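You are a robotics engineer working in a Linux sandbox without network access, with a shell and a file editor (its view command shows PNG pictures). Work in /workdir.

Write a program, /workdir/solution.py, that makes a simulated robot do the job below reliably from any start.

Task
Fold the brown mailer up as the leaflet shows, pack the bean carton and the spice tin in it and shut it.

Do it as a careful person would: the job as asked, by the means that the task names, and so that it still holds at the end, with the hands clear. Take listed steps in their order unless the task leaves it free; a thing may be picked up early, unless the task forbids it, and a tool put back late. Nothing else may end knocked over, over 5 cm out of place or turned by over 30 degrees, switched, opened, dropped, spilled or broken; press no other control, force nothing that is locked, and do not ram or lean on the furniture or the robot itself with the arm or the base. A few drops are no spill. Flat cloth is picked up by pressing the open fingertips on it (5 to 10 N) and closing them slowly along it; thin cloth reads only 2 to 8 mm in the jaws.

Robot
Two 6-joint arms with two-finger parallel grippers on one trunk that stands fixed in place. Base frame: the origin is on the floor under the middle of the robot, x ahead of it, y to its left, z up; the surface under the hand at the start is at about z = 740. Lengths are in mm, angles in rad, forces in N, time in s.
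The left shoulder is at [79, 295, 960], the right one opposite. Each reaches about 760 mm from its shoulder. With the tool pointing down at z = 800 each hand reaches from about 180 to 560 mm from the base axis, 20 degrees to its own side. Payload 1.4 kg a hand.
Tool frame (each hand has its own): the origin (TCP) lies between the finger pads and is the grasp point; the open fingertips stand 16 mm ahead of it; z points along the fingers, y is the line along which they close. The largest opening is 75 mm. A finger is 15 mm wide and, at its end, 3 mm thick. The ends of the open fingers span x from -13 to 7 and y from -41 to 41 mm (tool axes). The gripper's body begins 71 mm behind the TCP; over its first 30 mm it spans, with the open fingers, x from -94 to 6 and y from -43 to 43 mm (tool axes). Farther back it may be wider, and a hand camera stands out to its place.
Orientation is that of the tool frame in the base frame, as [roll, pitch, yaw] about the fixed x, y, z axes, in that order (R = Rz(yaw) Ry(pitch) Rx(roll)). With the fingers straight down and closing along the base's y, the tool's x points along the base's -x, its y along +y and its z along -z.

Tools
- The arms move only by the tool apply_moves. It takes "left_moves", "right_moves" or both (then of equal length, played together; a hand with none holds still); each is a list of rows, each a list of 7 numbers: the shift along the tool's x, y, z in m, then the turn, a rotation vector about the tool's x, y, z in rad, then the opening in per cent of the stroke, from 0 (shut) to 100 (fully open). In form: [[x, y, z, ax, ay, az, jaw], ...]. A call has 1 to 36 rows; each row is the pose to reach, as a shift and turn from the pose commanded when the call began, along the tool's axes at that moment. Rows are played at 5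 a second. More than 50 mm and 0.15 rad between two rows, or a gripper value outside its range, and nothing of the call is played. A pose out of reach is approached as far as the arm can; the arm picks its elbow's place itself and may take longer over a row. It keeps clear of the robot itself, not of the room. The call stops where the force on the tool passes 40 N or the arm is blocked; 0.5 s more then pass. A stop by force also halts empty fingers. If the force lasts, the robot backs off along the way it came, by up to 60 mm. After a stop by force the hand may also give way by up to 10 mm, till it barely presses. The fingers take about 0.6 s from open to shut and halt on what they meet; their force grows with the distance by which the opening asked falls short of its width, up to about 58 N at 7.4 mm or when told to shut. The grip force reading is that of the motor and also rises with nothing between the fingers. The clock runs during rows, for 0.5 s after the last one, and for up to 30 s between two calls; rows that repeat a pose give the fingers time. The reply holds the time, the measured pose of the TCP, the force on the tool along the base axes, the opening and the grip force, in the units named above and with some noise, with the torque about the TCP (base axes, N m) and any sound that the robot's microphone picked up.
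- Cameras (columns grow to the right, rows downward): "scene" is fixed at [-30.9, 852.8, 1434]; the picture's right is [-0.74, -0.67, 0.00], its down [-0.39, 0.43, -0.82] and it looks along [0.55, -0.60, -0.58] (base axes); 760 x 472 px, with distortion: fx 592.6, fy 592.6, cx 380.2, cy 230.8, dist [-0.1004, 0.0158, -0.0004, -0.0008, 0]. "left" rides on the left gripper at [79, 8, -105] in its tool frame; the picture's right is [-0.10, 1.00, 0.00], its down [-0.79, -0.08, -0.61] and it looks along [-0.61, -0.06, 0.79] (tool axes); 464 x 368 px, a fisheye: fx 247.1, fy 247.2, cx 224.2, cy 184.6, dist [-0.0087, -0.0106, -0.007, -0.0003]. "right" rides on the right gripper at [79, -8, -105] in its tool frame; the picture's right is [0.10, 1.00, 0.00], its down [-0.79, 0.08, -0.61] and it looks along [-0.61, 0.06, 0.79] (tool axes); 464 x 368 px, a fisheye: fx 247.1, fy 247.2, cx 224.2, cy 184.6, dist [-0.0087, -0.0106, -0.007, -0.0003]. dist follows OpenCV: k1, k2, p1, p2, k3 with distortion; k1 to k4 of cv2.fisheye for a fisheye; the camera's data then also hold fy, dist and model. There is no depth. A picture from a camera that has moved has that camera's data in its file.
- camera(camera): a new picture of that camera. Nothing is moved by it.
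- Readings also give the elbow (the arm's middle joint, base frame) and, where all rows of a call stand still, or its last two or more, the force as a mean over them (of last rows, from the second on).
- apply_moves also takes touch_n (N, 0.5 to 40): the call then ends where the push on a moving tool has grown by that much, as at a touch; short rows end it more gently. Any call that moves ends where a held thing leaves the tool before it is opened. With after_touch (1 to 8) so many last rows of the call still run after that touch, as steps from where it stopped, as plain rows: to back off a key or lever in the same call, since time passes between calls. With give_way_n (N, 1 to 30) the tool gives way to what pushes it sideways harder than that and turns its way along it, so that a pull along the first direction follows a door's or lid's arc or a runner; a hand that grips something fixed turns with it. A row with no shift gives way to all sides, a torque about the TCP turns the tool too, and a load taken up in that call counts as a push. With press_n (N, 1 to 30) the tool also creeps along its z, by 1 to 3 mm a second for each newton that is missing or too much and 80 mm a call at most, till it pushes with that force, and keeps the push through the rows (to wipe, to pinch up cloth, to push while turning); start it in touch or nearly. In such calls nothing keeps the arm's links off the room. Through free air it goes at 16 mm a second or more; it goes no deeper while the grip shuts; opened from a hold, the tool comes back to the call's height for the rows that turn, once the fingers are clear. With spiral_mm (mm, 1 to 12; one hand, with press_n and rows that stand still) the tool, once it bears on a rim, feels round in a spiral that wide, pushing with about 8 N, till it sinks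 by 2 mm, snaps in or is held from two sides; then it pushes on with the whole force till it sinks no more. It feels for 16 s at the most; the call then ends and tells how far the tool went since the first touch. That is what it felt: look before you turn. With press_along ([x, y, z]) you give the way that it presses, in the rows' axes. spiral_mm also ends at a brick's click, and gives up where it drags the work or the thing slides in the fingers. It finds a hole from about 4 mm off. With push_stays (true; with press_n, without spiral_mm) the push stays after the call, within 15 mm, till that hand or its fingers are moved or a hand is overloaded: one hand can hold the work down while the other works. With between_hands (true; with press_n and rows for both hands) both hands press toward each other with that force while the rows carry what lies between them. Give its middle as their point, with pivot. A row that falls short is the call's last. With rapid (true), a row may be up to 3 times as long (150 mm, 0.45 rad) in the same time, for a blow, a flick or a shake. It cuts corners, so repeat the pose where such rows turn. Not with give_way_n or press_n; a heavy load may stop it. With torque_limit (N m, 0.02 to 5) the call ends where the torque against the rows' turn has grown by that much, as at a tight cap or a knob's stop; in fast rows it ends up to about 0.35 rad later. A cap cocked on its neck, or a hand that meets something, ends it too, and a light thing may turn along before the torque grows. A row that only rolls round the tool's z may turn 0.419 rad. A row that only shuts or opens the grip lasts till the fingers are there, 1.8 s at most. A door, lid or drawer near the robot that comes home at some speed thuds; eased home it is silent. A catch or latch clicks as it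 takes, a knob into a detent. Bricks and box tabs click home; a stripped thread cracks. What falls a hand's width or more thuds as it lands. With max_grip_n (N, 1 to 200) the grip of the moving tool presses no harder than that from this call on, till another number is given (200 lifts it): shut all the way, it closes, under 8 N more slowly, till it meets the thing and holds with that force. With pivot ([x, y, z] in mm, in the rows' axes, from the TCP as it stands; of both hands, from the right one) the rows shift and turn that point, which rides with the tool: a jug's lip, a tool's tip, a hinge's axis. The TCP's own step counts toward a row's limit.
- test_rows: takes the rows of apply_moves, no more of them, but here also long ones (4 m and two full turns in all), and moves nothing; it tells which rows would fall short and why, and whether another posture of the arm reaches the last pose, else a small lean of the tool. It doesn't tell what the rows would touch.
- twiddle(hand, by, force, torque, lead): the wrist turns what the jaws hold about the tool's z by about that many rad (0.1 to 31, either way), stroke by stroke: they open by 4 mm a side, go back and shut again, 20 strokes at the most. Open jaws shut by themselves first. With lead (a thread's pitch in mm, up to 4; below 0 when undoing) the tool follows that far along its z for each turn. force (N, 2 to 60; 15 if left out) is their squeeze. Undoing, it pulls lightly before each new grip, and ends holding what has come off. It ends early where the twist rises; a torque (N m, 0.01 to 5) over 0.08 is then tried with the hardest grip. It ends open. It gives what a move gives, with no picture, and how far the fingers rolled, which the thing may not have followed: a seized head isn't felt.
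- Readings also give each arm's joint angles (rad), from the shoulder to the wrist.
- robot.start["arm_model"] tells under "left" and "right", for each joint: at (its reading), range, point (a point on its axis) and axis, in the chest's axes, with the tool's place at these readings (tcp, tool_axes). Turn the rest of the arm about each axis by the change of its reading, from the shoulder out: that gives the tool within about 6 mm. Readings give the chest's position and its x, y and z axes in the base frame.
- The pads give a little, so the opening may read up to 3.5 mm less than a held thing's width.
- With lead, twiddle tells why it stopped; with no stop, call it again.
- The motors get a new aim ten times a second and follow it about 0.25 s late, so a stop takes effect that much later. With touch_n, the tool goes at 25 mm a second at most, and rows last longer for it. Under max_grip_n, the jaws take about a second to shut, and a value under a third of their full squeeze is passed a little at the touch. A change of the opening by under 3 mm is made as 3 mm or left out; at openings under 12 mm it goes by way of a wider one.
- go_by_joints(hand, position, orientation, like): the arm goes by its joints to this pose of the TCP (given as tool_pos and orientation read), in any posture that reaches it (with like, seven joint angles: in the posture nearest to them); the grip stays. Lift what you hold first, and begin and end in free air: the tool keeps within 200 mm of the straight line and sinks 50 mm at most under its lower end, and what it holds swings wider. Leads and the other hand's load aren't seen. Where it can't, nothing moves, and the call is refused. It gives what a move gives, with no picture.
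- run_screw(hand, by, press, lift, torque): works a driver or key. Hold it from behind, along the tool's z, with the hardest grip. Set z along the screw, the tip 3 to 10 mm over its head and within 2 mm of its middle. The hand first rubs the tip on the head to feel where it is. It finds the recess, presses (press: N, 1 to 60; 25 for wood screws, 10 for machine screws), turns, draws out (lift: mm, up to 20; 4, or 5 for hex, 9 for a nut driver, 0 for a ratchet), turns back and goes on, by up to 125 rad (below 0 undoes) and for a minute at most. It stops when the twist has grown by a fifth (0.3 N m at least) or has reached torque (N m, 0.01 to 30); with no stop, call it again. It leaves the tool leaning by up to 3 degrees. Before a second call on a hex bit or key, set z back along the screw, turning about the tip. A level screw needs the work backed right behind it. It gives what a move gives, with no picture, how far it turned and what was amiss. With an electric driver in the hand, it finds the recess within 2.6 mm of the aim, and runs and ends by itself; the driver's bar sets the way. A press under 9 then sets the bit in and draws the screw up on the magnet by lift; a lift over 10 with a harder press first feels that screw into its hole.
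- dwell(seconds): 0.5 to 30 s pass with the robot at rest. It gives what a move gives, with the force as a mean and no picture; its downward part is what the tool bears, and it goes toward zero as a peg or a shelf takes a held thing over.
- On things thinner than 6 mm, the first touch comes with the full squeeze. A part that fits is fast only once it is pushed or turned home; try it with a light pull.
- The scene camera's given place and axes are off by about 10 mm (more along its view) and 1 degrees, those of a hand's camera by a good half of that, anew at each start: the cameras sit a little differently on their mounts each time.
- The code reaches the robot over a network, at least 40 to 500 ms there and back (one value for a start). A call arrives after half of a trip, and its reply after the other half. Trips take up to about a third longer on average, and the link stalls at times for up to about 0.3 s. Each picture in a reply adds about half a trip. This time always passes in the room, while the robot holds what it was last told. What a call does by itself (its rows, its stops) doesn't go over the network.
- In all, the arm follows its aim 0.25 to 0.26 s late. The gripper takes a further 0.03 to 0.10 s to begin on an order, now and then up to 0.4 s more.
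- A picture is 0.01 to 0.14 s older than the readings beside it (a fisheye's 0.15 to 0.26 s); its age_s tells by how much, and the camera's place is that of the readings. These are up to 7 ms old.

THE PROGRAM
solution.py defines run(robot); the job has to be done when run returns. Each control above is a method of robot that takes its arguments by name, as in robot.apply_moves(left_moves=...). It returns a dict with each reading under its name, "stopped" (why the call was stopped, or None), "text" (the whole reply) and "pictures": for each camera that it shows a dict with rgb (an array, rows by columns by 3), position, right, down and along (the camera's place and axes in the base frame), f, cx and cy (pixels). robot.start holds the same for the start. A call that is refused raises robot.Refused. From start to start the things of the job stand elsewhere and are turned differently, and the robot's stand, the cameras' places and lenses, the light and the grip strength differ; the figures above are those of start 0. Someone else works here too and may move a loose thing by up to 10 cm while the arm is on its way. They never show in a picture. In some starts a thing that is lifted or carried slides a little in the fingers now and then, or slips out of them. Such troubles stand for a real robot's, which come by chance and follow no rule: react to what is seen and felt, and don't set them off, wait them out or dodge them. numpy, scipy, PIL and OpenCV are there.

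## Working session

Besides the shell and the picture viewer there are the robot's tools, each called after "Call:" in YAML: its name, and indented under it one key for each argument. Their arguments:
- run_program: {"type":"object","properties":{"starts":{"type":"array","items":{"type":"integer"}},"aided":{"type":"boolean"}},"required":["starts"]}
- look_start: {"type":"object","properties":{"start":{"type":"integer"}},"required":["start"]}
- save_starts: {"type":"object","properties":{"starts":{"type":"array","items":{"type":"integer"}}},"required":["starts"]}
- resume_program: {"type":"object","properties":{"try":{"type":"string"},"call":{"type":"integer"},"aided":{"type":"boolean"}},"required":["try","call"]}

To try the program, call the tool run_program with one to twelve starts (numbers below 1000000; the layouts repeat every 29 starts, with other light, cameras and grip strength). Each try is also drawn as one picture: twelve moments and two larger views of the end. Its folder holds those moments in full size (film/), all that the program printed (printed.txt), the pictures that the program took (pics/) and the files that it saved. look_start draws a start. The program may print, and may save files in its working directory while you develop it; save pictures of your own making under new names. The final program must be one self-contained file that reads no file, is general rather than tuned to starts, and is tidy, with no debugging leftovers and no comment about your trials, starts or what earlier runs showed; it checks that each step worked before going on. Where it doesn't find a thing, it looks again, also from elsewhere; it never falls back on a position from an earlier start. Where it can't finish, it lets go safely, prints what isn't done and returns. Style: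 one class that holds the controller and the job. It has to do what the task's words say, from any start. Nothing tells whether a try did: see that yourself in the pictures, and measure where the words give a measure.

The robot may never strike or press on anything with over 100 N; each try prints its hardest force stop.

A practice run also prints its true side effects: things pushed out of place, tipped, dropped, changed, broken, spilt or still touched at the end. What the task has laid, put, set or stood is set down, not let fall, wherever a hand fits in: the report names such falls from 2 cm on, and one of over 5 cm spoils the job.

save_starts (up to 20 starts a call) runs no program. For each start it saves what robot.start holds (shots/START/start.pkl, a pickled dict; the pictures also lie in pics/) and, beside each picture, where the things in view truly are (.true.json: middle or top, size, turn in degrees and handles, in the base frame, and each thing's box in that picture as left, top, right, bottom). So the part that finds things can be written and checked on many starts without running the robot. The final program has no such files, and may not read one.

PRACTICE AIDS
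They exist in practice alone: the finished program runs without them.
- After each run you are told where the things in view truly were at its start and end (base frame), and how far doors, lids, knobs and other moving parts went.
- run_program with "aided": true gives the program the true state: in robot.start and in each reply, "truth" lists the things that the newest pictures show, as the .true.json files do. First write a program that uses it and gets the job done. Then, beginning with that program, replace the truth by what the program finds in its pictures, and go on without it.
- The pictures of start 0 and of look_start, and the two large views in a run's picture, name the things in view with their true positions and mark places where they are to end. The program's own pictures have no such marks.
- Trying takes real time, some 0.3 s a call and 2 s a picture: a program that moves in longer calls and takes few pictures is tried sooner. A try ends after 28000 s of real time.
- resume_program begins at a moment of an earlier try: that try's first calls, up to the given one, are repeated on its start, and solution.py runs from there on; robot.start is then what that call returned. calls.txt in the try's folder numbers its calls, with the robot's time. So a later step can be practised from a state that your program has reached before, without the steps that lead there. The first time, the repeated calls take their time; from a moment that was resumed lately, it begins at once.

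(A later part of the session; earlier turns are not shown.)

View /workdir/runs/003_start12/film.png

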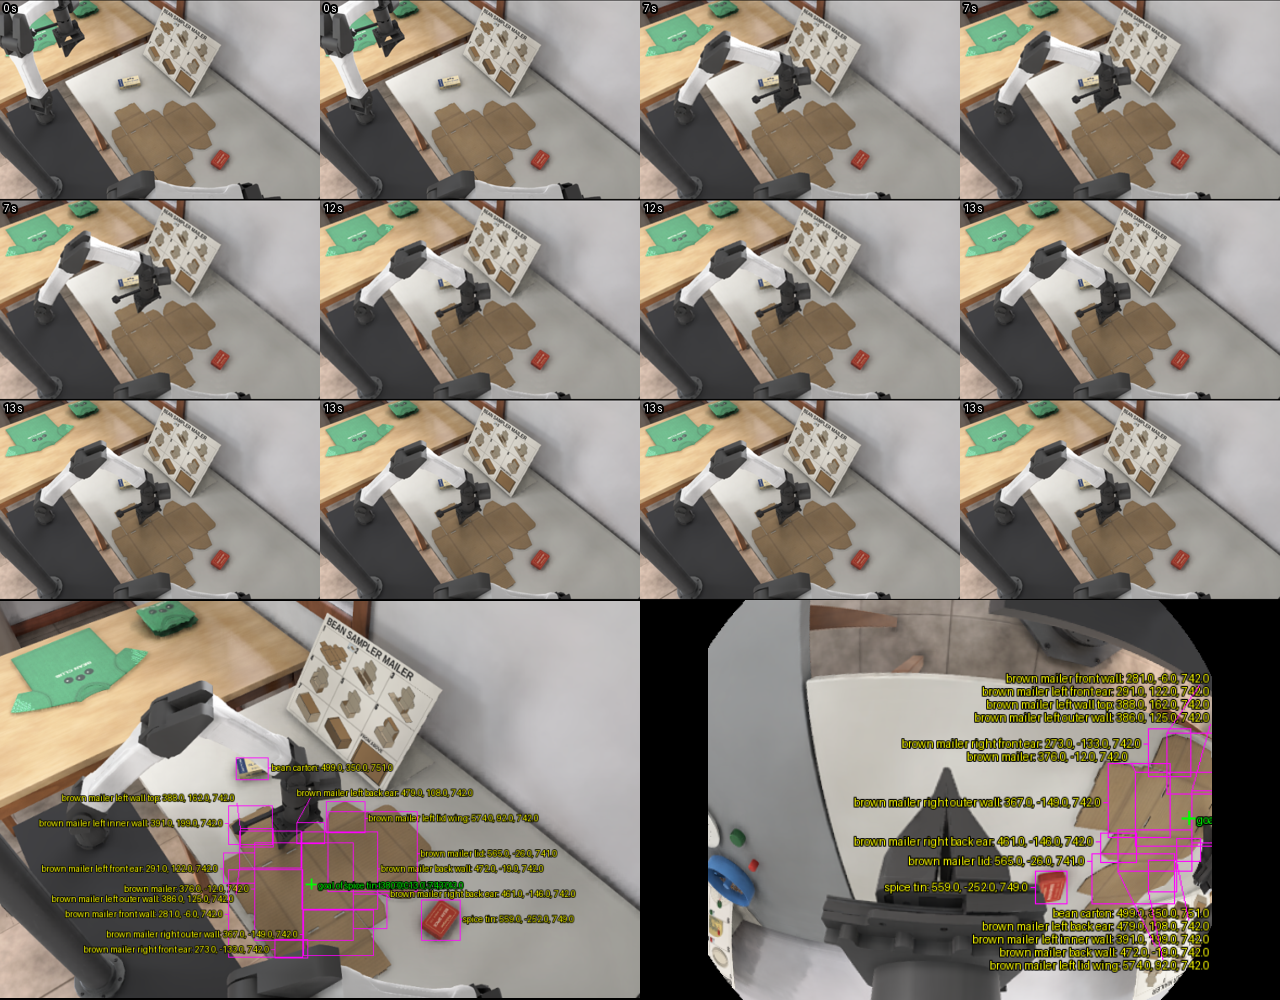

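```bash
cd /workdir; mkdir -p dev; cat > dev/lib.py <<'E'
import numpy as np, pickle, time, cv2
from scipy.spatial.transform import Rotation as Rot
np.set_printoptions(precision=2,suppress=True,linewidth=160)
A=lambda *a: np.array(a,float)
def unit(v): v=np.asarray(v,float); return v/np.linalg.norm(v)
def rv(v): return cv2.Rodrigues(np.asarray(v,float))[0]
def logr(R): return Rot.from_matrix(R).as_rotvec()
def rpy2R(o): return Rot.from_euler('xyz',o).as_matrix()
def R2rpy(R): return Rot.from_matrix(R).as_euler('xyz')
def Rz(d): return rv([0,0,np.radians(d)])
def Rx(d): return rv([np.radians(d),0,0])
def Ry(d): return rv([0,np.radians(d),0])
DOWN=np.diag([-1.,1,-1])
def T(R=None,p=None):
    M=np.eye(4)
    if R is not None: M[:3,:3]=R
    if p is not None: M[:3,3]=p
    return M
inv=np.linalg.inv
def tool(z,x):
    z=unit(z); x=np.asarray(x,float); x=unit(x-z*(x@z)); return np.c_[x,np.cross(z,x),z]
J=[0,1,3,4,5,6]
class Kin:
    def __init__(s,m,chest=(0,0,960)):
        s.at=np.array(m['at'])[J]; s.rng=np.array(m['range'])[J]
        s.pt=np.array(m['point'])[J]+chest; s.ax=np.array([unit(m['axis'][j]) for j in J])
        U,_,V=np.linalg.svd(np.array(m['tool_axes']).T)
        s.T0=T(U@V,np.array(m['tcp'])+chest)
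    def fk(s,q,jac=False,links=False):
        M=np.eye(4); ax=[];pt=[];L=[]
        for i in range(6):
            ax.append(M[:3,:3]@s.ax[i]); pt.append(M[:3,:3]@s.pt[i]+M[:3,3])
            R=rv(s.ax[i]*(q[i]-s.at[i])); M=M@T(R,s.pt[i]-R@s.pt[i])
        M=M@s.T0
        if links: return M,np.array(pt),np.array(ax)
        if not jac: return M
        ax=np.array(ax);pt=np.array(pt)
        return M,np.r_[np.cross(ax,M[:3,3]-pt).T,ax.T]
    def ik(s,G,q=None,n=60):
        if q is None:
            q=A(0,.7,1.4,1.,1.57,0)
            d=G[:2,3]-s.pt[0,:2]; q[0]=np.arctan2(d[1],d[0])*s.ax[0,2]
        q=q.copy(); W=A(1,1,1,200,200,200)
        for i in range(n):
            M,Jm=s.fk(q,True); e=np.r_[G[:3,3]-M[:3,3],logr(G[:3,:3]@M[:3,:3].T)]*W
            if np.linalg.norm(e)<.05: break
            Jm=Jm*W[:,None]
            dq=np.linalg.solve(Jm.T@Jm+25*np.eye(6),Jm.T@e); dq*=min(1,.4/np.abs(dq).max())
            q=np.clip(q+dq,s.rng[:,0],s.rng[:,1])
        return q,np.linalg.norm(e)
def project(pic,Pc):
    Pc=np.asarray(Pc,float); d=pic['dist']
    if pic['model']=='fisheye':
        r=np.hypot(Pc[...,0],Pc[...,1])+1e-9; th=np.arctan2(r,Pc[...,2]); t2=th*th
        k=th*(1+t2*(d[0]+t2*(d[1]+t2*(d[2]+t2*d[3]))))/r
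        return np.stack([pic['f']*k*Pc[...,0]+pic['cx'],pic['fy']*k*Pc[...,1]+pic['cy']],-1)
    x=Pc[...,0]/Pc[...,2];y=Pc[...,1]/Pc[...,2];r2=x*x+y*y;k=1+r2*(d[0]+r2*(d[1]+r2*d[4]))
    return np.stack([pic['f']*(x*k+2*d[2]*x*y+d[3]*(r2+2*x*x))+pic['cx'],pic['fy']*(y*k+d[2]*(r2+2*y*y)+2*d[3]*x*y)+pic['cy']],-1)
def rays(pic,uv):
    uv=np.asarray(uv,float); x=(uv[...,0]-pic['cx'])/pic['f'];y=(uv[...,1]-pic['cy'])/pic['fy'];d=pic['dist']
    if pic['model']=='fisheye':
        td=np.hypot(x,y)+1e-9; th=td.copy()
        for _ in range(8): t2=th*th; th=td/(1+t2*(d[0]+t2*(d[1]+t2*(d[2]+t2*d[3]))))
        return np.stack([np.sin(th)*x/td,np.sin(th)*y/td,np.cos(th)],-1)
    a,b=x.copy(),y.copy()
    for _ in range(8):
        r2=a*a+b*b;k=1+r2*(d[0]+r2*(d[1]+r2*d[4]))
        a,b=(x-2*d[2]*a*b-d[3]*(r2+2*a*a))/k,(y-d[2]*(r2+2*b*b)-2*d[3]*a*b)/k
    v=np.stack([a,b,np.ones_like(a)],-1); return v/np.linalg.norm(v,axis=-1,keepdims=True)
def camT(pic):
    U,_,V=np.linalg.svd(np.c_[pic['right'],pic['down'],pic['along']]); return T(U@V,pic['position'])
def xf(M,P): return np.asarray(P,float)@M[:3,:3].T+M[:3,3]
class Bot:
    def __init__(s,robot):
        s.r=robot; s.last=robot.start; s.log=[]; s.truth={}; s.n=0
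        if 'arm_model' in robot.start: am=robot.start['arm_model']
        else: am=pickle.load(open('/workdir/shots/0/start.pkl','rb'))['arm_model']
        s.kin={h:Kin(am[h]) for h in ('left','right')}
        s.cmd={h:s.pose(h) for h in s.kin}; s.jaw={h:min(100,s.last[h+'_finger_gap']/.75) for h in s.kin}
        s.note(robot.start,'start',{})
    def note(s,r,name,kw):
        for t in r.get('truth',[]) or []: s.truth[t['name'].replace('brown mailer ','')]=t
        if 't' in r: s.last=r
        s.log.append((name,kw,r,{h:s.cmd[h].copy() for h in s.cmd}))
    def call(s,name,**kw):
        r=getattr(s.r,name)(**kw); s.n+=1; s.note(r,name,kw); return r
    def save(s,n='log.pkl'): pickle.dump(s.log,open(n,'wb'))
    def pose(s,h): return T(rpy2R(s.last[h+'_orientation']),s.last[h+'_tool_pos'])
    def q(s,h): return np.array(s.last[h+'_joint angles'])[J]
    def force(s,h): return np.array(s.last.get(h+'_mean force',s.last[h+'_wrist_force']))
    def pic(s,c): return s.call('camera',camera=c)['pictures'][c]
    def dwell(s,t=.5): return s.call('dwell',seconds=t)
    def joint(s,h,G):
        r=s.call('go_by_joints',hand=h,position=list(G[:3,3]),orientation=list(R2rpy(G[:3,:3]))); s.cmd[h]=G.copy(); return r
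    def path(s,h,goals,step,ang):
        out=[];cur=s.cmd[h];j=s.jaw[h]
        for g in goals:
            if isinstance(g,tuple): G,j2=g
            else: G,j2=g,j
            if G is None: G=cur
            w=logr(cur[:3,:3].T@G[:3,:3]); d=G[:3,3]-cur[:3,3]
            n=max(1,int(np.ceil(max(np.linalg.norm(d)/step,np.linalg.norm(w)/ang)-1e-6)))
            for i in range(1,n+1): out.append((T(cur[:3,:3]@rv(w*i/n),cur[:3,3]+d*i/n),j+(j2-j)*i/n))
            cur=G;j=j2
        return out
    def move(s,left=None,right=None,step=30,ang=.14,hold=0,**kw):
        P={h:s.path(h,g if isinstance(g,list) else [g],step,ang) for h,g in (('left',left),('right',right)) if g is not None}
        n=max(len(p) for p in P.values())+hold
        for h in P: P[h]+=[P[h][-1]]*(n-len(P[h]))
        for k in range(0,n,36):
            a={}
            for h in P:
                C=inv(s.cmd[h]); a[h+'_moves']=[[*((C@G)[:3,3]/1000),*logr((C@G)[:3,:3]),float(np.clip(j,0,100))] for G,j in P[h][k:k+36]]
                a[h+'_moves']=[[float(x) for x in r] for r in a[h+'_moves']]
            r=s.call('apply_moves',**a,**kw)
            for h in P:
                seg=P[h][k:k+36]
                if r['stopped']:
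                    pts=[s.cmd[h]]+[G for G,_ in seg]; m=s.pose(h); best=None
                    for a0,b0 in zip(pts,pts[1:]):
                        d=b0[:3,3]-a0[:3,3]; t=np.clip((m[:3,3]-a0[:3,3])@d/max(d@d,1e-9),0,1); p=a0[:3,3]+t*d; e=np.linalg.norm(p-m[:3,3])
                        if best is None or e<best[0]: best=(e,T(a0[:3,:3]@rv(t*logr(a0[:3,:3].T@b0[:3,:3])),p))
                    s.cmd[h]=best[1]
                else: s.cmd[h]=seg[-1][0]
                s.jaw[h]=seg[-1][1]
            s.log[-1]=s.log[-1][:3]+({h:s.cmd[h].copy() for h in s.cmd},)
            extra=[l for l in r['text'].split('\n') if not l.startswith(('t:','left_','right_','chest','left joints','right joints'))]
            if extra: print('  [%d]'%s.n,[e[:110] for e in extra])
            if r['stopped']: break
        return r
    def by(s,h,d): return T(s.cmd[h][:3,:3],s.cmd[h][:3,3]+d)
    def show(s,tag='',hands=('left','right')):
        o='[%d] %s'%(s.n,tag)
        for h in hands: o+=' %s p%s e%s F%s'%(h[0],np.round(s.pose(h)[:3,3],1),np.round(s.pose(h)[:3,3]-s.cmd[h][:3,3],1),np.round(s.force(h),1))
        print(o)
    def angles(s):
        m=s.truth.get('brown mailer',{})
        print('   ',m.get('centre'),m.get('yaw'),m.get('tilt'),{''.join(w[0] for w in n.split()):t['now'] for n,t in s.truth.items() if 'now' in t and abs(t['now'])>0.5})
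E
cat > solution.py <<'E'
import sys; sys.path.insert(0,'/workdir/dev')
from lib import *
def run(robot):
    b=Bot(robot)
    # left camera looks horizontally toward -y; right hand in front of it
    b.joint('left',T(tool([0,-.61,-.79],[0,-.79,.61])@np.eye(3),[350,160,1000])) if 0 else None
    b.joint('left',T(tool([0,-.9,-.2],[0,0,1]),[380,60,900]))
    b.show()
    for yaw in (0,90,-60):
      for jaw in (100,0):
        try:
            b.joint('right',T(Rz(yaw)@DOWN,[380,-100,900]))
        except Exception as e: print(e); continue
        b.move(right=(None,jaw),hold=3)
        b.pic('left'); b.pic('right'); b.pic('scene'); b.show()
    b.save()
E
```

```text
(no output)
```

Call:
run_program:
  starts: [12]
  aided: true

```text
start 12: the program crashed; ended at 0 s after 1 calls; force stops 0; side effects: none; picture: runs/004_start12/film.png
truly, at the start (base frame, mm): brown mailer middle [376.0, -12.0, 741.0], turned -94.0 degrees; bean carton middle [499.0, 350.0, 751.0], turned -21.0 degrees; brown mailer inside top [380.0, -13.0, 743.0], turned -94.0 degrees; spice tin middle [559.0, -252.0, 749.0], turned -167.0 degrees; brown mailer right inner wall middle [361.0, -223.0, 741.0], turned to 0.0 degrees (shut 90.0, open 0.0); brown mailer right wall top middle [364.0, -187.0, 741.0], turned to 0.0 degrees (shut 90.0, open 0.0); brown mailer right outer wall middle [367.0, -149.0, 741.0], turned to 0.0 degrees (shut 90.0, open 0.0); brown mailer right front ear middle [273.0, -133.0, 741.0], turned to -0.0 degrees (shut 90.0, open 0.0); brown mailer left inner wall middle [391.0, 199.0, 741.0], turned to 0.0 degrees (shut 90.0, open 0.0); brown mailer right back ear middle [461.0, -146.0, 741.0], turned to 0.0 degrees (shut 90.0, open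 0.0); brown mailer left wall top middle [388.0, 162.0, 741.0], turned to 0.0 degrees (shut 90.0, open 0.0); brown mailer left front ear middle [291.0, 122.0, 741.0], turned to -0.0 degrees (shut 90.0, open 0.0)
truly, at the end (base frame, mm): brown mailer middle [376.0, -12.0, 741.0], turned -94.0 degrees; bean carton middle [499.0, 350.0, 751.0], turned -21.0 degrees; brown mailer inside top [380.0, -13.0, 743.0], turned -94.0 degrees; spice tin middle [559.0, -252.0, 749.0], turned -167.0 degrees; brown mailer right inner wall middle [361.0, -223.0, 741.0], turned to 0.0 degrees (shut 90.0, open 0.0); brown mailer right wall top middle [364.0, -187.0, 741.0], turned to 0.0 degrees (shut 90.0, open 0.0); brown mailer right outer wall middle [367.0, -149.0, 741.0], turned to 0.0 degrees (shut 90.0, open 0.0); brown mailer right front ear middle [273.0, -133.0, 741.0], turned to -0.0 degrees (shut 90.0, open 0.0); brown mailer left inner wall middle [391.0, 199.0, 741.0], turned to 0.0 degrees (shut 90.0, open 0.0); brown mailer right back ear middle [461.0, -146.0, 741.0], turned to 0.0 degrees (shut 90.0, open 0.0); brown mailer left wall top middle [388.0, 162.0, 741.0], turned to 0.0 degrees (shut 90.0, open 0.0); brown mailer left front ear middle [291.0, 122.0, 741.0], turned to -0.0 degrees (shut 90.0, open 0.0)
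truly, parts that move: brown mailer right inner wall turns from 90 (shut) to 0 (open) degrees: 0 at the start, 0 to 0 on the way, 0 at the end; brown mailer right wall top turns from 90 (shut) to 0 (open) degrees: 0 at the start, 0 to 0 on the way, 0 at the end; brown mailer right outer wall turns from 90 (shut) to 0 (open) degrees: 0 at the start, 0 to 0 on the way, 0 at the end; brown mailer right front ear turns from 90 (shut) to 0 (open) degrees: -0 at the start, -0 to -0 on the way, -0 at the end; brown mailer left inner wall turns from 90 (shut) to 0 (open) degrees: 0 at the start, 0 to 0 on the way, 0 at the end; brown mailer right back ear turns from 90 (shut) to 0 (open) degrees: 0 at the start, 0 to 0 on the way, 0 at the end; brown mailer left wall top turns from 90 (shut) to 0 (open) degrees: 0 at the start, 0 to 0 on the way, 0 at the end; brown mailer left front ear turns from 90 (shut) to 0 (open) degrees: -0 at the start, -0 to -0 on the way, -0 at the end
Traceback (most recent call last):
  File "solution.py", line 7, in run
    b.joint('left',T(tool([0,-.9,-.2],[0,0,1]),[380,60,900]))
    ~~~~~~~^^^^^^^^^^^^^^^^^^^^^^^^^^^^^^^^^^^^^^^^^^^^^^^^^^
  File "/workdir/dev/lib.py", line 94, in joint
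    r=s.call('go_by_joints',hand=h,position=list(G[:3,3]),orientation=list(R2rpy(G[:3,:3]))); s.cmd[h]=G.copy(); return r
  File "/workdir/dev/lib.py", line 86, in call
    r=getattr(s.r,name)(**kw); s.n+=1; s.note(r,name,kw); return r
Refused: it found no way there; nothing moved
```

```bash
cd /workdir; cat > tmp/reach.py <<'E'
import sys; sys.path.insert(0,'/workdir/dev')
from lib import *
am=pickle.load(open('/workdir/shots/0/start.pkl','rb'))['arm_model']
K=Kin(am['right'])
print(K.rng)
for p in [(300,-100,760),(400,-100,760),(400,-250,760),(500,-100,760),(600,-100,760),(400,100,760),(400,-100,900)]:
    print(p)
    for tilt in (0,30,45,60,75):
        o=''
        for az in range(0,360,30):   # direction in which the fingers point
            z=A(np.sin(np.radians(tilt))*np.cos(np.radians(az)),np.sin(np.radians(tilt))*np.sin(np.radians(az)),-np.cos(np.radians(tilt)))
            hz=A(np.cos(np.radians(az)),np.sin(np.radians(az)),0); up=np.cross(np.cross(z,[0,0,1.]),z) if tilt else hz
            s=''
            for nm,x in (('d',-up),('l',np.cross(z,unit(up))),('u',up),('r',-np.cross(z,unit(up)))):
                q,e=K.ik(T(tool(z,x),p))
                s+=nm if e<1 else '.'
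            o+=' %3d:%s'%(az,s)
        print('  ',tilt,o)
E
python3 tmp/reach.py
```

```text
[[-2.58  3.02]
 [-1.54  2.06]
 [ 0.03  3.05]
 [-1.54  1.54]
 [ 0.03  3.11]
 [-2.06  2.06]]
(300, -100, 760)
   0    0:dl..  30:dl.r  60:dl.r  90:d..r 120:d.ur 150:d.ur 180:..ur 210:.lur 240:.lur 270:.lu. 300:dlu. 330:dlu.
   30    0:dl..  30:dl.r  60:dl.r  90:d.ur 120:d.ur 150:..ur 180:.lur 210:.lur 240:.lur 270:.lu. 300:dlu. 330:dlu.
   45    0:dl..  30:dl.r  60:dl.r  90:d.ur 120:d.ur 150:..ur 180:.lur 210:.... 240:...r 270:.lur 300:.lu. 330:dlu.
   60    0:dl..  30:d...  60:d..r  90:d.ur 120:d.ur 150:.lur 180:.... 210:.... 240:.... 270:.... 300:.lu. 330:dlu.
   75    0:dl..  30:....  60:....  90:d.ur 120:..ur 150:.... 180:.... 210:.... 240:.... 270:.... 300:.... 330:.lu.
(400, -100, 760)
   0    0:dl.r  30:dl.r  60:dl.r  90:d.ur 120:d.ur 150:d.ur 180:.lur 210:.lur 240:.lur 270:dlu. 300:dlu. 330:dlu.
   30    0:dl.r  30:dl.r  60:dl.r  90:d.ur 120:d.ur 150:..ur 180:.l.. 210:.... 240:...r 270:.lu. 300:dlu. 330:dlu.
   45    0:dl.r  30:dl.r  60:dl.r  90:d.ur 120:d.ur 150:.... 180:.... 210:.... 240:.... 270:.... 300:dlu. 330:dlu.
   60    0:dl.r  30:dl.r  60:dl.r  90:d.ur 120:..ur 150:.... 180:.... 210:.... 240:.... 270:.... 300:.lu. 330:dlu.
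   75    0:dl..  30:....  60:d..r  90:d.ur 120:.... 150:.... 180:.... 210:.... 240:.... 270:.... 300:.... 330:dlu.
(400, -250, 760)
   0    0:dl.r  30:dl.r  60:d..r  90:d.ur 120:d.ur 150:..ur 180:.lur 210:.lur 240:.lu. 270:dlu. 300:dlu. 330:dl..
   30    0:dl.r  30:dl.r  60:d.ur  90:d.ur 120:..ur 150:.lur 180:.lur 210:.lur 240:.lu. 270:dlu. 300:dlu. 330:dl..
   45    0:dl.r  30:dl.r  60:d.ur  90:d.ur 120:..ur 150:.l.. 180:.... 210:.... 240:.lur 270:.lu. 300:dlu. 330:dl..
   60    0:dl..  30:d..r  60:d.ur  90:d.ur 120:.l.. 150:.... 180:.... 210:.... 240:.... 270:.lu. 300:dlu. 330:dl..
   75    0:....  30:....  60:d..r  90:..ur 120:.... 150:.... 180:.... 210:.... 240:.... 270:.... 300:dlu. 330:dl..
(500, -100, 760)
   0    0:dl.r  30:dl.r  60:d..r  90:d.ur 120:d.ur 150:..ur 180:.lur 210:.lur 240:.lu. 270:dlu. 300:dlu. 330:dl..
   30    0:dl.r  30:dl.r  60:d..r  90:d.ur 120:d.u. 150:.... 180:.... 210:.... 240:.... 270:.... 300:dlu. 330:dlu.
   45    0:dl.r  30:dl.r  60:d..r  90:d.ur 120:d... 150:.... 180:.... 210:.... 240:.... 270:.... 300:d.u. 330:dlu.
   60    0:dl.r  30:dl.r  60:dl.r  90:d.ur 120:.... 150:.... 180:.... 210:.... 240:.... 270:.... 300:d.u. 330:dl..
   75    0:dl..  30:d..r  60:dl.r  90:d.ur 120:.... 150:.... 180:.... 210:.... 240:.... 270:.... 300:.... 330:dl..
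(600, -100, 760)
   0    0:....  30:....  60:....  90:.... 120:.... 150:.... 180:.... 210:.... 240:.... 270:.... 300:.... 330:....
   30    0:dl.r  30:dl.r  60:d..r  90:.... 120:.... 150:.... 180:.... 210:.... 240:.... 270:.... 300:.... 330:d...
   45    0:dl.r  30:dl.r  60:d..r  90:d.u. 120:.... 150:.... 180:.... 210:.... 240:.... 270:.... 300:.... 330:dl..
   60    0:dl.r  30:dl.r  60:d..r  90:d... 120:.... 150:.... 180:.... 210:.... 240:.... 270:.... 300:.... 330:dl..
   75    0:dl.r  30:dl.r  60:dl.r  90:d... 120:.... 150:.... 180:.... 210:.... 240:.... 270:.... 300:.... 330:dl.r
(400, 100, 760)
   0    0:....  30:...r  60:.l.r  90:.... 120:..u. 150:d.u. 180:.... 210:.l.. 240:.l.r 270:.... 300:d... 330:d.u.
   30    0:dl..  30:dl.r  60:dl.r  90:d..r 120:d.u. 150:.... 180:.... 210:.... 240:.... 270:.... 300:.... 330:d.u.
   45    0:dl..  30:dl.r  60:dl.r  90:d..r 120:d.ur 150:.... 180:.... 210:.... 240:.... 270:.... 300:.... 330:d.u.
   60    0:dl..  30:dl.r  60:dl.r  90:d..r 120:d..r 150:.... 180:.... 210:.... 240:.... 270:.... 300:.... 330:d...
   75    0:dl.r  30:dl.r  60:dl.r  90:dl.r 120:d.ur 150:.... 180:.... 210:.... 240:.... 270:.... 300:.... 330:....
(400, -100, 900)
   0    0:dl.r  30:dl.r  60:dl.r  90:d.ur 120:d.ur 150:d.ur 180:.lur 210:.lur 240:.lur 270:dlu. 300:dlu. 330:dlu.
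   30    0:dl.r  30:dl.r  60:dl.r  90:d.ur 120:d.ur 150:.... 180:.... 210:.... 240:.... 270:.... 300:dlu. 330:dlu.
   45    0:dl.r  30:dl.r  60:dl.r  90:d.ur 120:d.ur 150:.... 180:.... 210:.... 240:.... 270:.... 300:dlu. 330:dlu.
   60    0:dl.r  30:dl.r  60:dl.r  90:d.ur 120:..u. 150:.... 180:.... 210:.... 240:.... 270:.... 300:..u. 330:dlu.
   75    0:dl.r  30:dl.r  60:dl.r  90:d.ur 120:.... 150:.... 180:.... 210:.... 240:.... 270:.... 300:.... 330:dlu.
```

```bash
cd /workdir; cat >> dev/lib.py <<'E'
def aim(az,tilt,roll=0):
    """fingers point to azimuth az, tilted from straight down; roll 0: camera side below/behind"""
    return Rz(az)@Ry(-tilt)@DOWN@Rz(roll)
E
cat > solution.py <<'E'
import sys; sys.path.insert(0,'/workdir/dev')
from lib import *
def run(robot):
    b=Bot(robot)
    b.joint('left',T(aim(-60,75),[330,120,900]))
    b.show()
    for yaw in (30,120,-60):
      for jaw in (100,0):
        try:
            b.joint('right',T(aim(yaw,0),[390,-50,850]))
        except Exception as e: print(e); continue
        b.move(right=(None,jaw),hold=3)
        b.pic('left'); b.pic('right'); b.pic('scene'); b.show()
    b.save()
E
```

```text
(no output)
```

Call:
run_program:
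  starts: [12]
  aided: true

```text
start 12: the program ran to its end; ended at 32 s after 31 calls; force stops 0; side effects: none; picture: runs/005_start12/film.png
truly, at the start (base frame, mm): brown mailer middle [376.0, -12.0, 741.0], turned -94.0 degrees; bean carton middle [499.0, 350.0, 751.0], turned -21.0 degrees; brown mailer inside top [380.0, -13.0, 743.0], turned -94.0 degrees; spice tin middle [559.0, -252.0, 749.0], turned -167.0 degrees; brown mailer right inner wall middle [361.0, -223.0, 741.0], turned to 0.0 degrees (shut 90.0, open 0.0); brown mailer right wall top middle [364.0, -187.0, 741.0], turned to 0.0 degrees (shut 90.0, open 0.0); brown mailer right outer wall middle [367.0, -149.0, 741.0], turned to 0.0 degrees (shut 90.0, open 0.0); brown mailer right front ear middle [273.0, -133.0, 741.0], turned to -0.0 degrees (shut 90.0, open 0.0); brown mailer left inner wall middle [391.0, 199.0, 741.0], turned to 0.0 degrees (shut 90.0, open 0.0); brown mailer right back ear middle [461.0, -146.0, 741.0], turned to 0.0 degrees (shut 90.0, open 0.0); brown mailer left wall top middle [388.0, 162.0, 741.0], turned to 0.0 degrees (shut 90.0, open 0.0); brown mailer left front ear middle [291.0, 122.0, 741.0], turned to -0.0 degrees (shut 90.0, open 0.0)
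truly, at the end (base frame, mm): brown mailer middle [376.0, -12.0, 741.0], turned -94.0 degrees; bean carton middle [499.0, 350.0, 751.0], turned -21.0 degrees; brown mailer inside top [380.0, -13.0, 743.0], turned -94.0 degrees; spice tin middle [559.0, -252.0, 749.0], turned -167.0 degrees; brown mailer back wall middle [472.0, -19.0, 741.0], turned to -0.0 degrees (shut 90.0, open 0.0); brown mailer right outer wall middle [367.0, -149.0, 741.0], turned to 0.0 degrees (shut 90.0, open 0.0); brown mailer front wall middle [281.0, -6.0, 741.0], turned to 0.0 degrees (shut 90.0, open 0.0); brown mailer right back ear middle [461.0, -146.0, 741.0], turned to 0.0 degrees (shut 90.0, open 0.0); brown mailer left front ear middle [291.0, 122.0, 741.0], turned to -0.0 degrees (shut 90.0, open 0.0); brown mailer left outer wall middle [386.0, 125.0, 741.0], turned to 0.0 degrees (shut 90.0, open 0.0); brown mailer left wall top middle [388.0, 162.0, 741.0], turned to 0.0 degrees (shut 90.0, open 0.0); brown mailer right wall top middle [364.0, -187.0, 741.0], turned to 0.0 degrees (shut 90.0, open 0.0); brown mailer right front ear middle [273.0, -133.0, 741.0], turned to -0.0 degrees (shut 90.0, open 0.0); brown mailer left inner wall middle [391.0, 199.0, 741.0], turned to 0.0 degrees (shut 90.0, open 0.0); brown mailer right inner wall middle [361.0, -223.0, 741.0], turned to 0.0 degrees (shut 90.0, open 0.0); brown mailer lid middle [565.0, -25.0, 741.0], turned to -0.0 degrees (shut 90.0, open 0.0)
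truly, parts that move: brown mailer right inner wall turns from 90 (shut) to 0 (open) degrees: 0 at the start, 0 to 0 on the way, 0 at the end; brown mailer right wall top turns from 90 (shut) to 0 (open) degrees: 0 at the start, 0 to 0 on the way, 0 at the end; brown mailer right outer wall turns from 90 (shut) to 0 (open) degrees: 0 at the start, 0 to 0 on the way, 0 at the end; brown mailer right front ear turns from 90 (shut) to 0 (open) degrees: -0 at the start, -0 to -0 on the way, -0 at the end; brown mailer left inner wall turns from 90 (shut) to 0 (open) degrees: 0 at the start, 0 to 0 on the way, 0 at the end; brown mailer right back ear turns from 90 (shut) to 0 (open) degrees: 0 at the start, 0 to 0 on the way, 0 at the end; brown mailer left wall top turns from 90 (shut) to 0 (open) degrees: 0 at the start, 0 to 0 on the way, 0 at the end; brown mailer left front ear turns from 90 (shut) to 0 (open) degrees: -0 at the start, -0 to -0 on the way, -0 at the end
[1]  l p[326.3 124.6 888. ] e[ -3.7   4.6 -12. ] F[ 1.3 -0.7 -0.1] r p[ 265.  -459.   952.3] e[-0.1 -0.1  0. ] F[0.3 0.5 0.1]
[6]  l p[330.9 121.3 899. ] e[ 0.9  1.3 -1. ] F[ 0.4 -0.4 -2.2] r p[389.4 -49.6 851.6] e[-0.6  0.4  1.6] F[-3.4 -2.8 -0.2]
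[11]  l p[331.  121.3 899.3] e[ 1.   1.3 -0.7] F[ 0.8 -0.8 -1.8] r p[391.  -48.9 851.4] e[1.  1.1 1.4] F[-1.  -0.5  0.5]
[16]  l p[331.1 121.3 899.5] e[ 1.1  1.3 -0.5] F[ 0.6 -0.3 -1.4] r p[387.9 -50.8 848.2] e[-2.1 -0.8 -1.8] F[ 2.   1.7 -0.4]
[21]  l p[330.9 121.1 899.5] e[ 0.9  1.1 -0.5] F[ 0.5 -0.3 -1.3] r p[388.  -50.6 848.5] e[-2.  -0.6 -1.5] F[ 1.7  1.8 -0.4]
[26]  l p[330.9 121.  899.6] e[ 0.9  1.  -0.4] F[ 0.6 -0.6 -0.8] r p[387.9 -50.4 848.5] e[-2.1 -0.4 -1.5] F[ 2.2  1.4 -0.8]
[31]  l p[330.9 121.  899.7] e[ 0.9  1.  -0.3] F[ 0.6 -0.2 -1. ] r p[388.3 -50.4 848.5] e[-1.7 -0.4 -1.5] F[ 1.6  1.1 -0.3]
```

```bash
cd /workdir; ls runs/005_start12/ runs/005_start12/pics | head -60 | tr '\n' ' '; cat > dev/mont.py <<'E'
import sys,cv2,glob,numpy as np
# mont.py run pattern scale cols [from] [to]
run,pat,sc,cols=sys.argv[1],sys.argv[2],float(sys.argv[3]),int(sys.argv[4])
d=glob.glob('/workdir/runs/%s*'%run)[0]
fs=sorted(f for p in pat.split(',') for f in glob.glob(d+'/'+p))
a=int(sys.argv[5]) if len(sys.argv)>5 else 0; z=int(sys.argv[6]) if len(sys.argv)>6 else None
fs=fs[a:z]; ims=[]
for f in fs:
    i=cv2.imread(f); i=cv2.resize(i,None,fx=sc,fy=sc,interpolation=cv2.INTER_CUBIC if sc>1 else cv2.INTER_AREA)
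    if ('left' in f or 'right' in f) and '/pics/' in f: i=i[::-1,::-1].copy()
    cv2.putText(i,f.split('/')[-1][:-4],(5,18),0,.6,(0,0,255),2); ims.append(i)
H=max(i.shape[0] for i in ims);W=max(i.shape[1] for i in ims)
ims=[cv2.copyMakeBorder(i,0,H-i.shape[0],0,W-i.shape[1],0) for i in ims]
while len(ims)%cols: ims.append(ims[0]*0)
cv2.imwrite('/workdir/tmp/m.png',np.vstack([np.hstack(ims[i:i+cols]) for i in range(0,len(ims),cols)]))
E
python3 dev/mont.py 005 'pics/*left.png' 1.5 3 1
```

```text
runs/005_start12/: calls.txt film film.png log.pkl pics printed.txt solution.py  runs/005_start12/pics: 000_left.json 000_left.png 000_right.json 000_right.png 000_scene.json 000_scene.png 005_left.json 005_left.png 006_right.json 006_right.png 007_scene.json 007_scene.png 010_left.json 010_left.png 011_right.json 011_right.png 012_scene.json 012_scene.png 015_left.json 015_left.png 016_right.json 016_right.png 017_scene.json 017_scene.png 020_left.json 020_left.png 021_right.json 021_right.png 022_scene.json 022_scene.png 025_left.json 025_left.png 026_right.json 026_right.png 028_scene.json 028_scene.png 031_left.json 031_left.png 032_right.json 032_right.png 033_scene.json 033_scene.png 
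```

View /workdir/tmp/m.png

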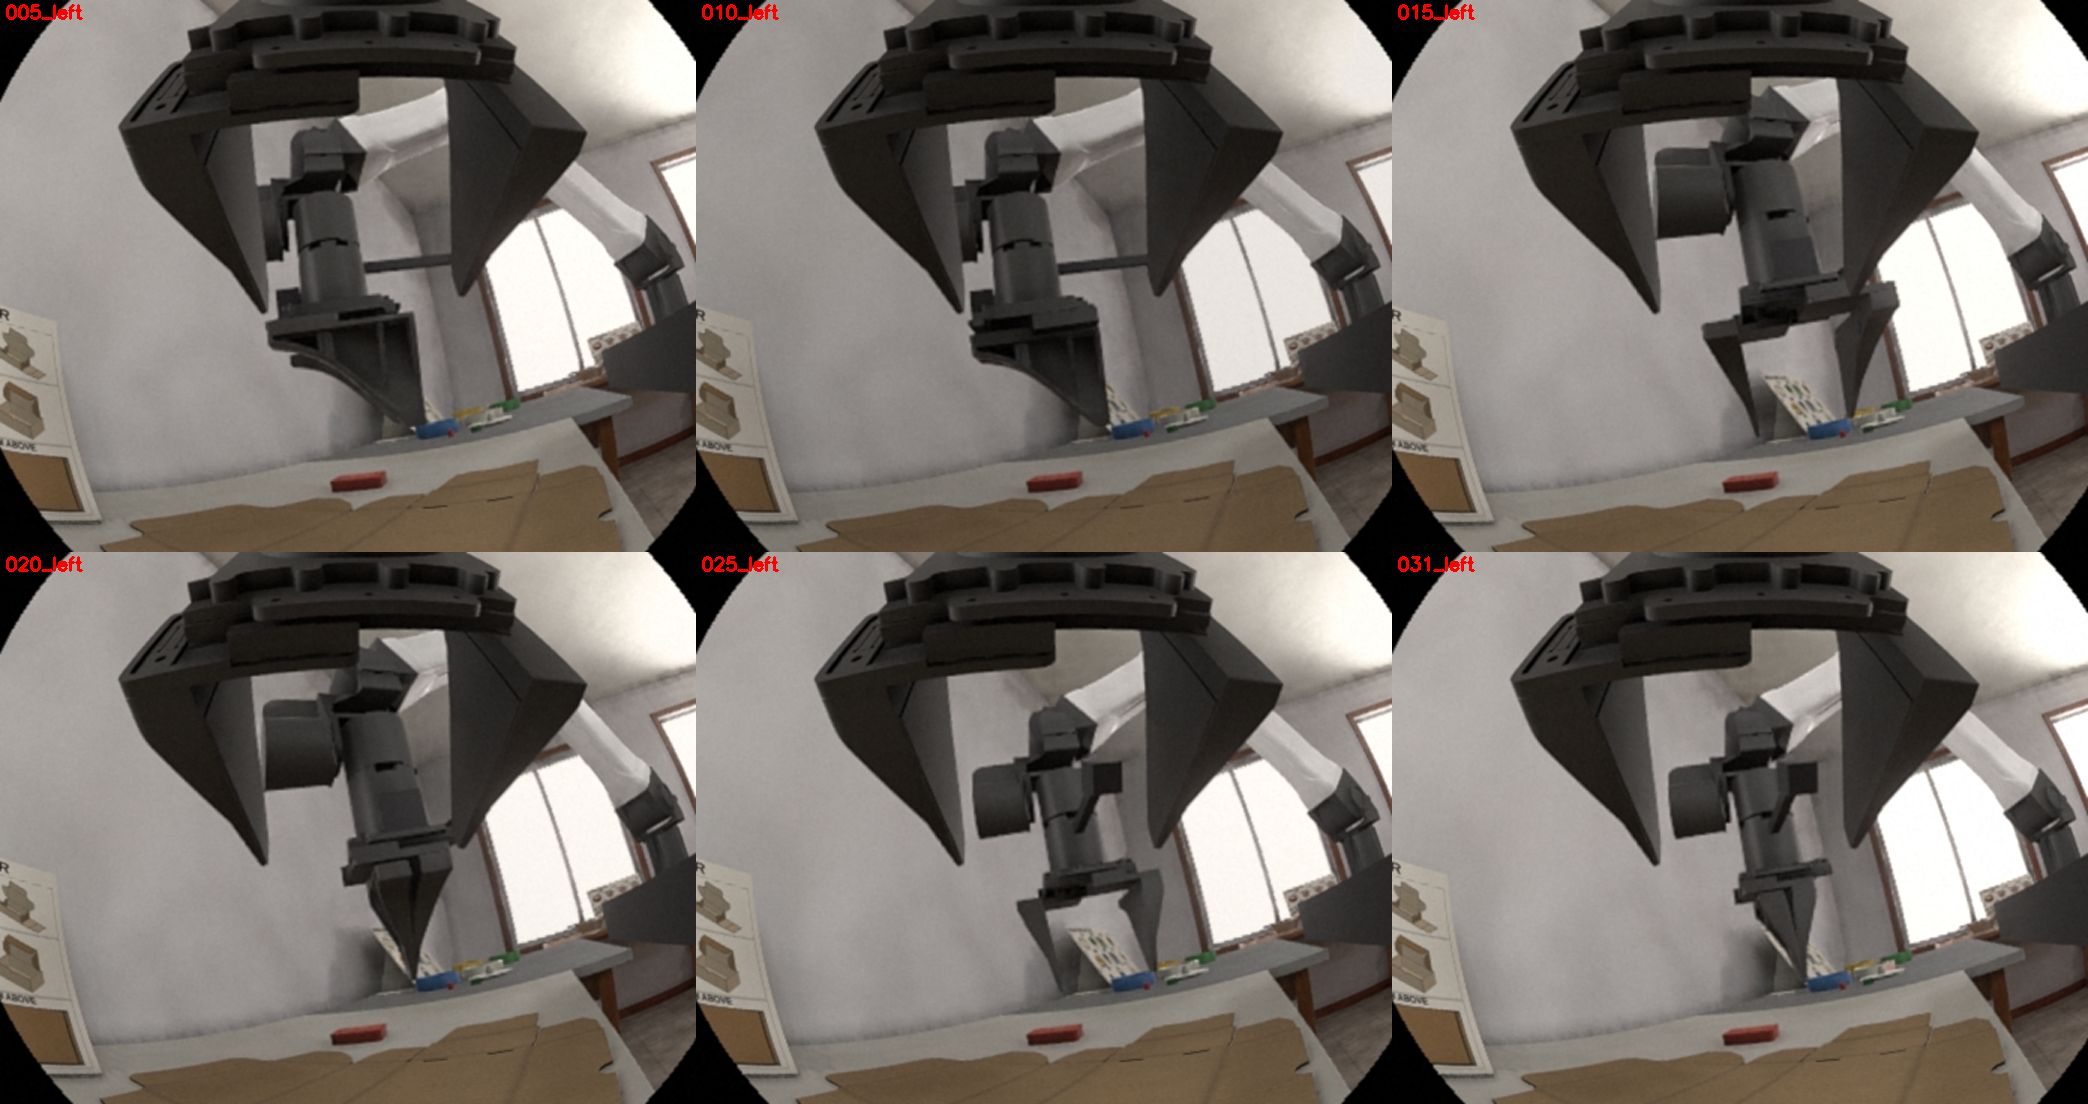

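```bash
cd /workdir; cat > tmp/g.py <<'E'
import sys; sys.path.insert(0,'/workdir/dev')
from lib import *
L=pickle.load(open('runs/005_start12/log.pkl','rb'))
out=[];last=None;k=0
for n,kw,r,c in L:
    if 't' in r: last=r
    if n=='camera' and kw['camera']=='left':
        pic=r['pictures']['left']; Tt=T(rpy2R(last['right_orientation']),last['right_tool_pos'])
        s=3
        u,v=np.meshgrid(np.arange(-130,110,1/s),np.arange(-220,40,1/s))
        if k==1: P=np.stack([u,0*u-0,v],-1)
        elif k in(4,5): P=np.stack([0*u,u,v],-1)
        else: k+=1; continue
        uv=project(pic,xf(inv(camT(pic))@Tt,P)).astype('f4')
        im=cv2.remap(pic['rgb'][...,::-1].copy(),uv[...,0],uv[...,1],cv2.INTER_CUBIC)
        im=(255*(im/255.)**.6).astype('u1')
        for x in range(-120,110,20): cv2.line(im,((x+130)*s,0),((x+130)*s,900),(0,255,0) if x else (0,0,255),1); cv2.putText(im,str(x),((x+130)*s,12),0,.4,(0,0,255))
        for x in range(-220,40,20): cv2.line(im,(0,(x+220)*s),(900,(x+220)*s),(0,255,0) if x else (0,0,255),1); cv2.putText(im,str(x),(0,(x+220)*s),0,.4,(0,0,255))
        out.append(im);k+=1
cv2.imwrite('tmp/a.png',np.hstack(out))
E
python3 tmp/g.py
```

```text
(no output)
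```

View /workdir/tmp/a.png

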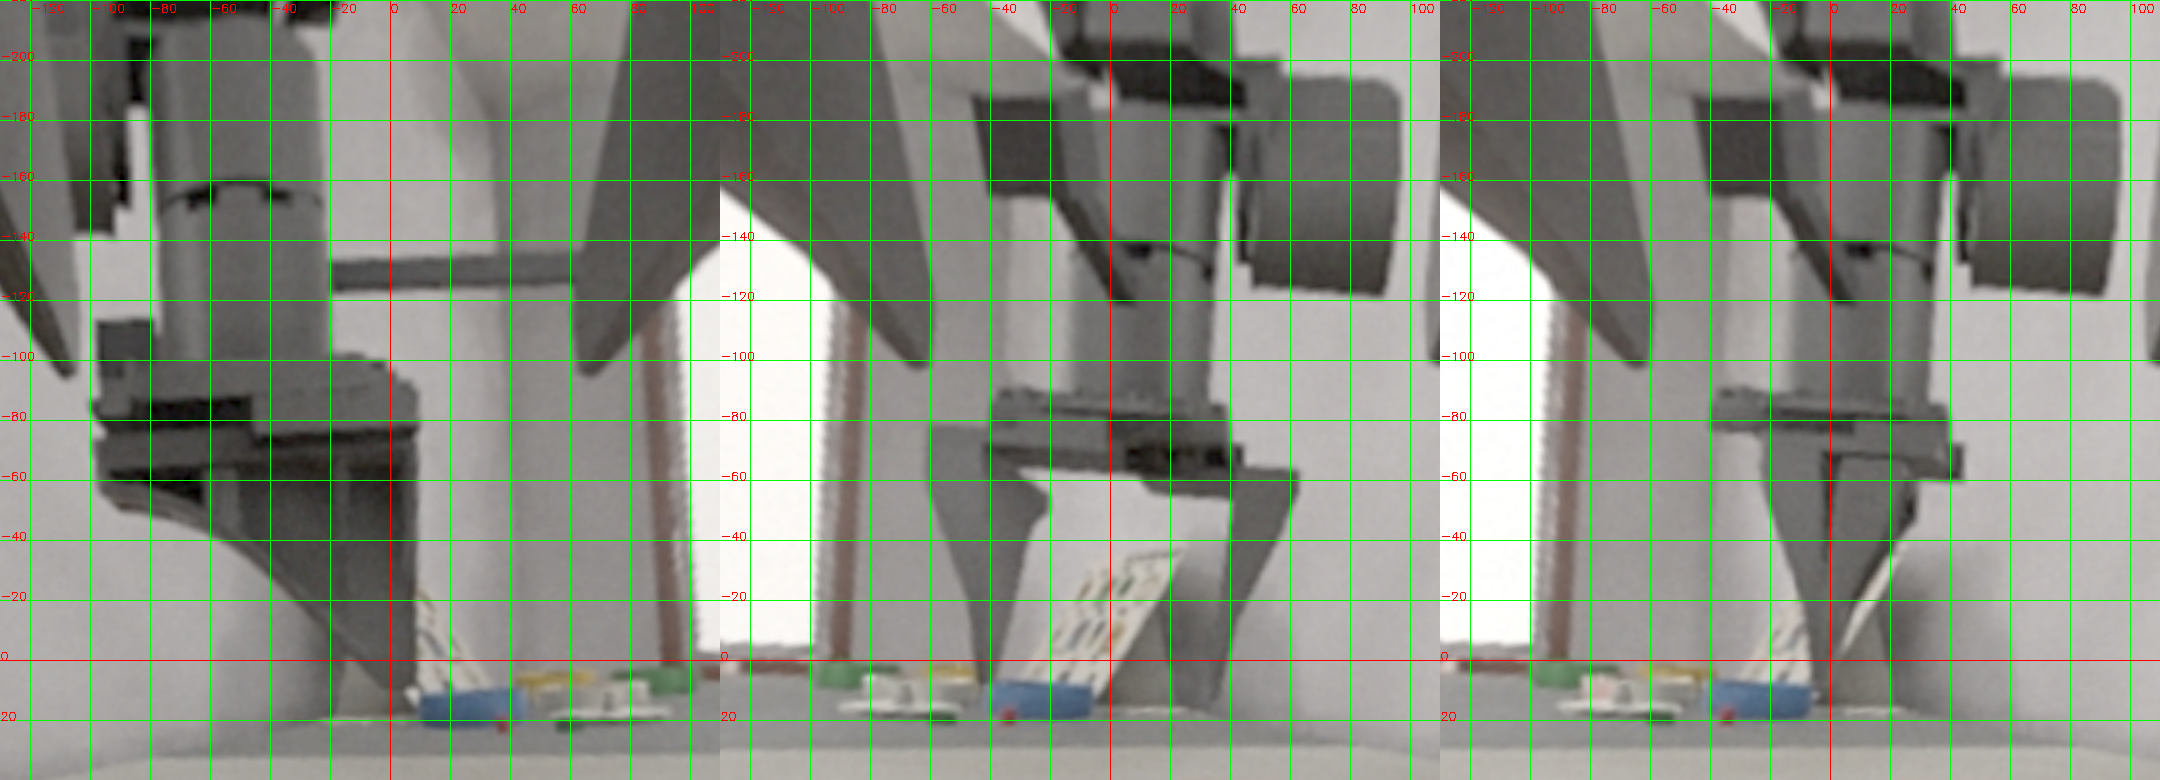

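```bash
cd /workdir; cat > tmp/top.py <<'E'
import sys; sys.path.insert(0,'/workdir/dev')
from lib import *
out=[]
for s in range(29):
    st=pickle.load(open(f'shots/{s}/start.pkl','rb'))
    k=4.
    X,Y=np.meshgrid(np.arange(1000,0,-k),np.arange(700,-700,-k),indexing='ij')
    P=np.stack([X,Y,0*X+741],-1)
    im=None
    for c in ['scene','left','right']:
        pic=st['pictures'][c]; Pc=xf(inv(camT(pic)),P); uv=project(pic,Pc).astype('f4')
        i=cv2.remap(pic['rgb'][...,::-1].copy(),uv[...,0],uv[...,1],cv2.INTER_LINEAR)
        if im is None: im=i
        else:
            m=(im.max(-1)<75)&(i.max(-1)>im.max(-1)); im[m]=i[m]
    for x in range(0,1000,100): cv2.line(im,(0,int((1000-x)/k)),(8,int((1000-x)/k)),(0,255,0),1)
    cv2.drawMarker(im,(int(700/k),int((1000-350)/k)),(0,0,255),0,8)
    for y in(300,-300): cv2.circle(im,(int((700-y)/k),int((1000-60)/k)),int(520/k),(255,128,0),1)
    cv2.putText(im,str(s),(15,20),0,.7,(0,0,255),2); out.append(im)
out.append(out[0]*0)
cv2.imwrite('tmp/a.png',np.vstack([np.hstack(out[i:i+5]) for i in range(0,30,5)]))
E
python3 tmp/top.py
```

```text
(no output)
```

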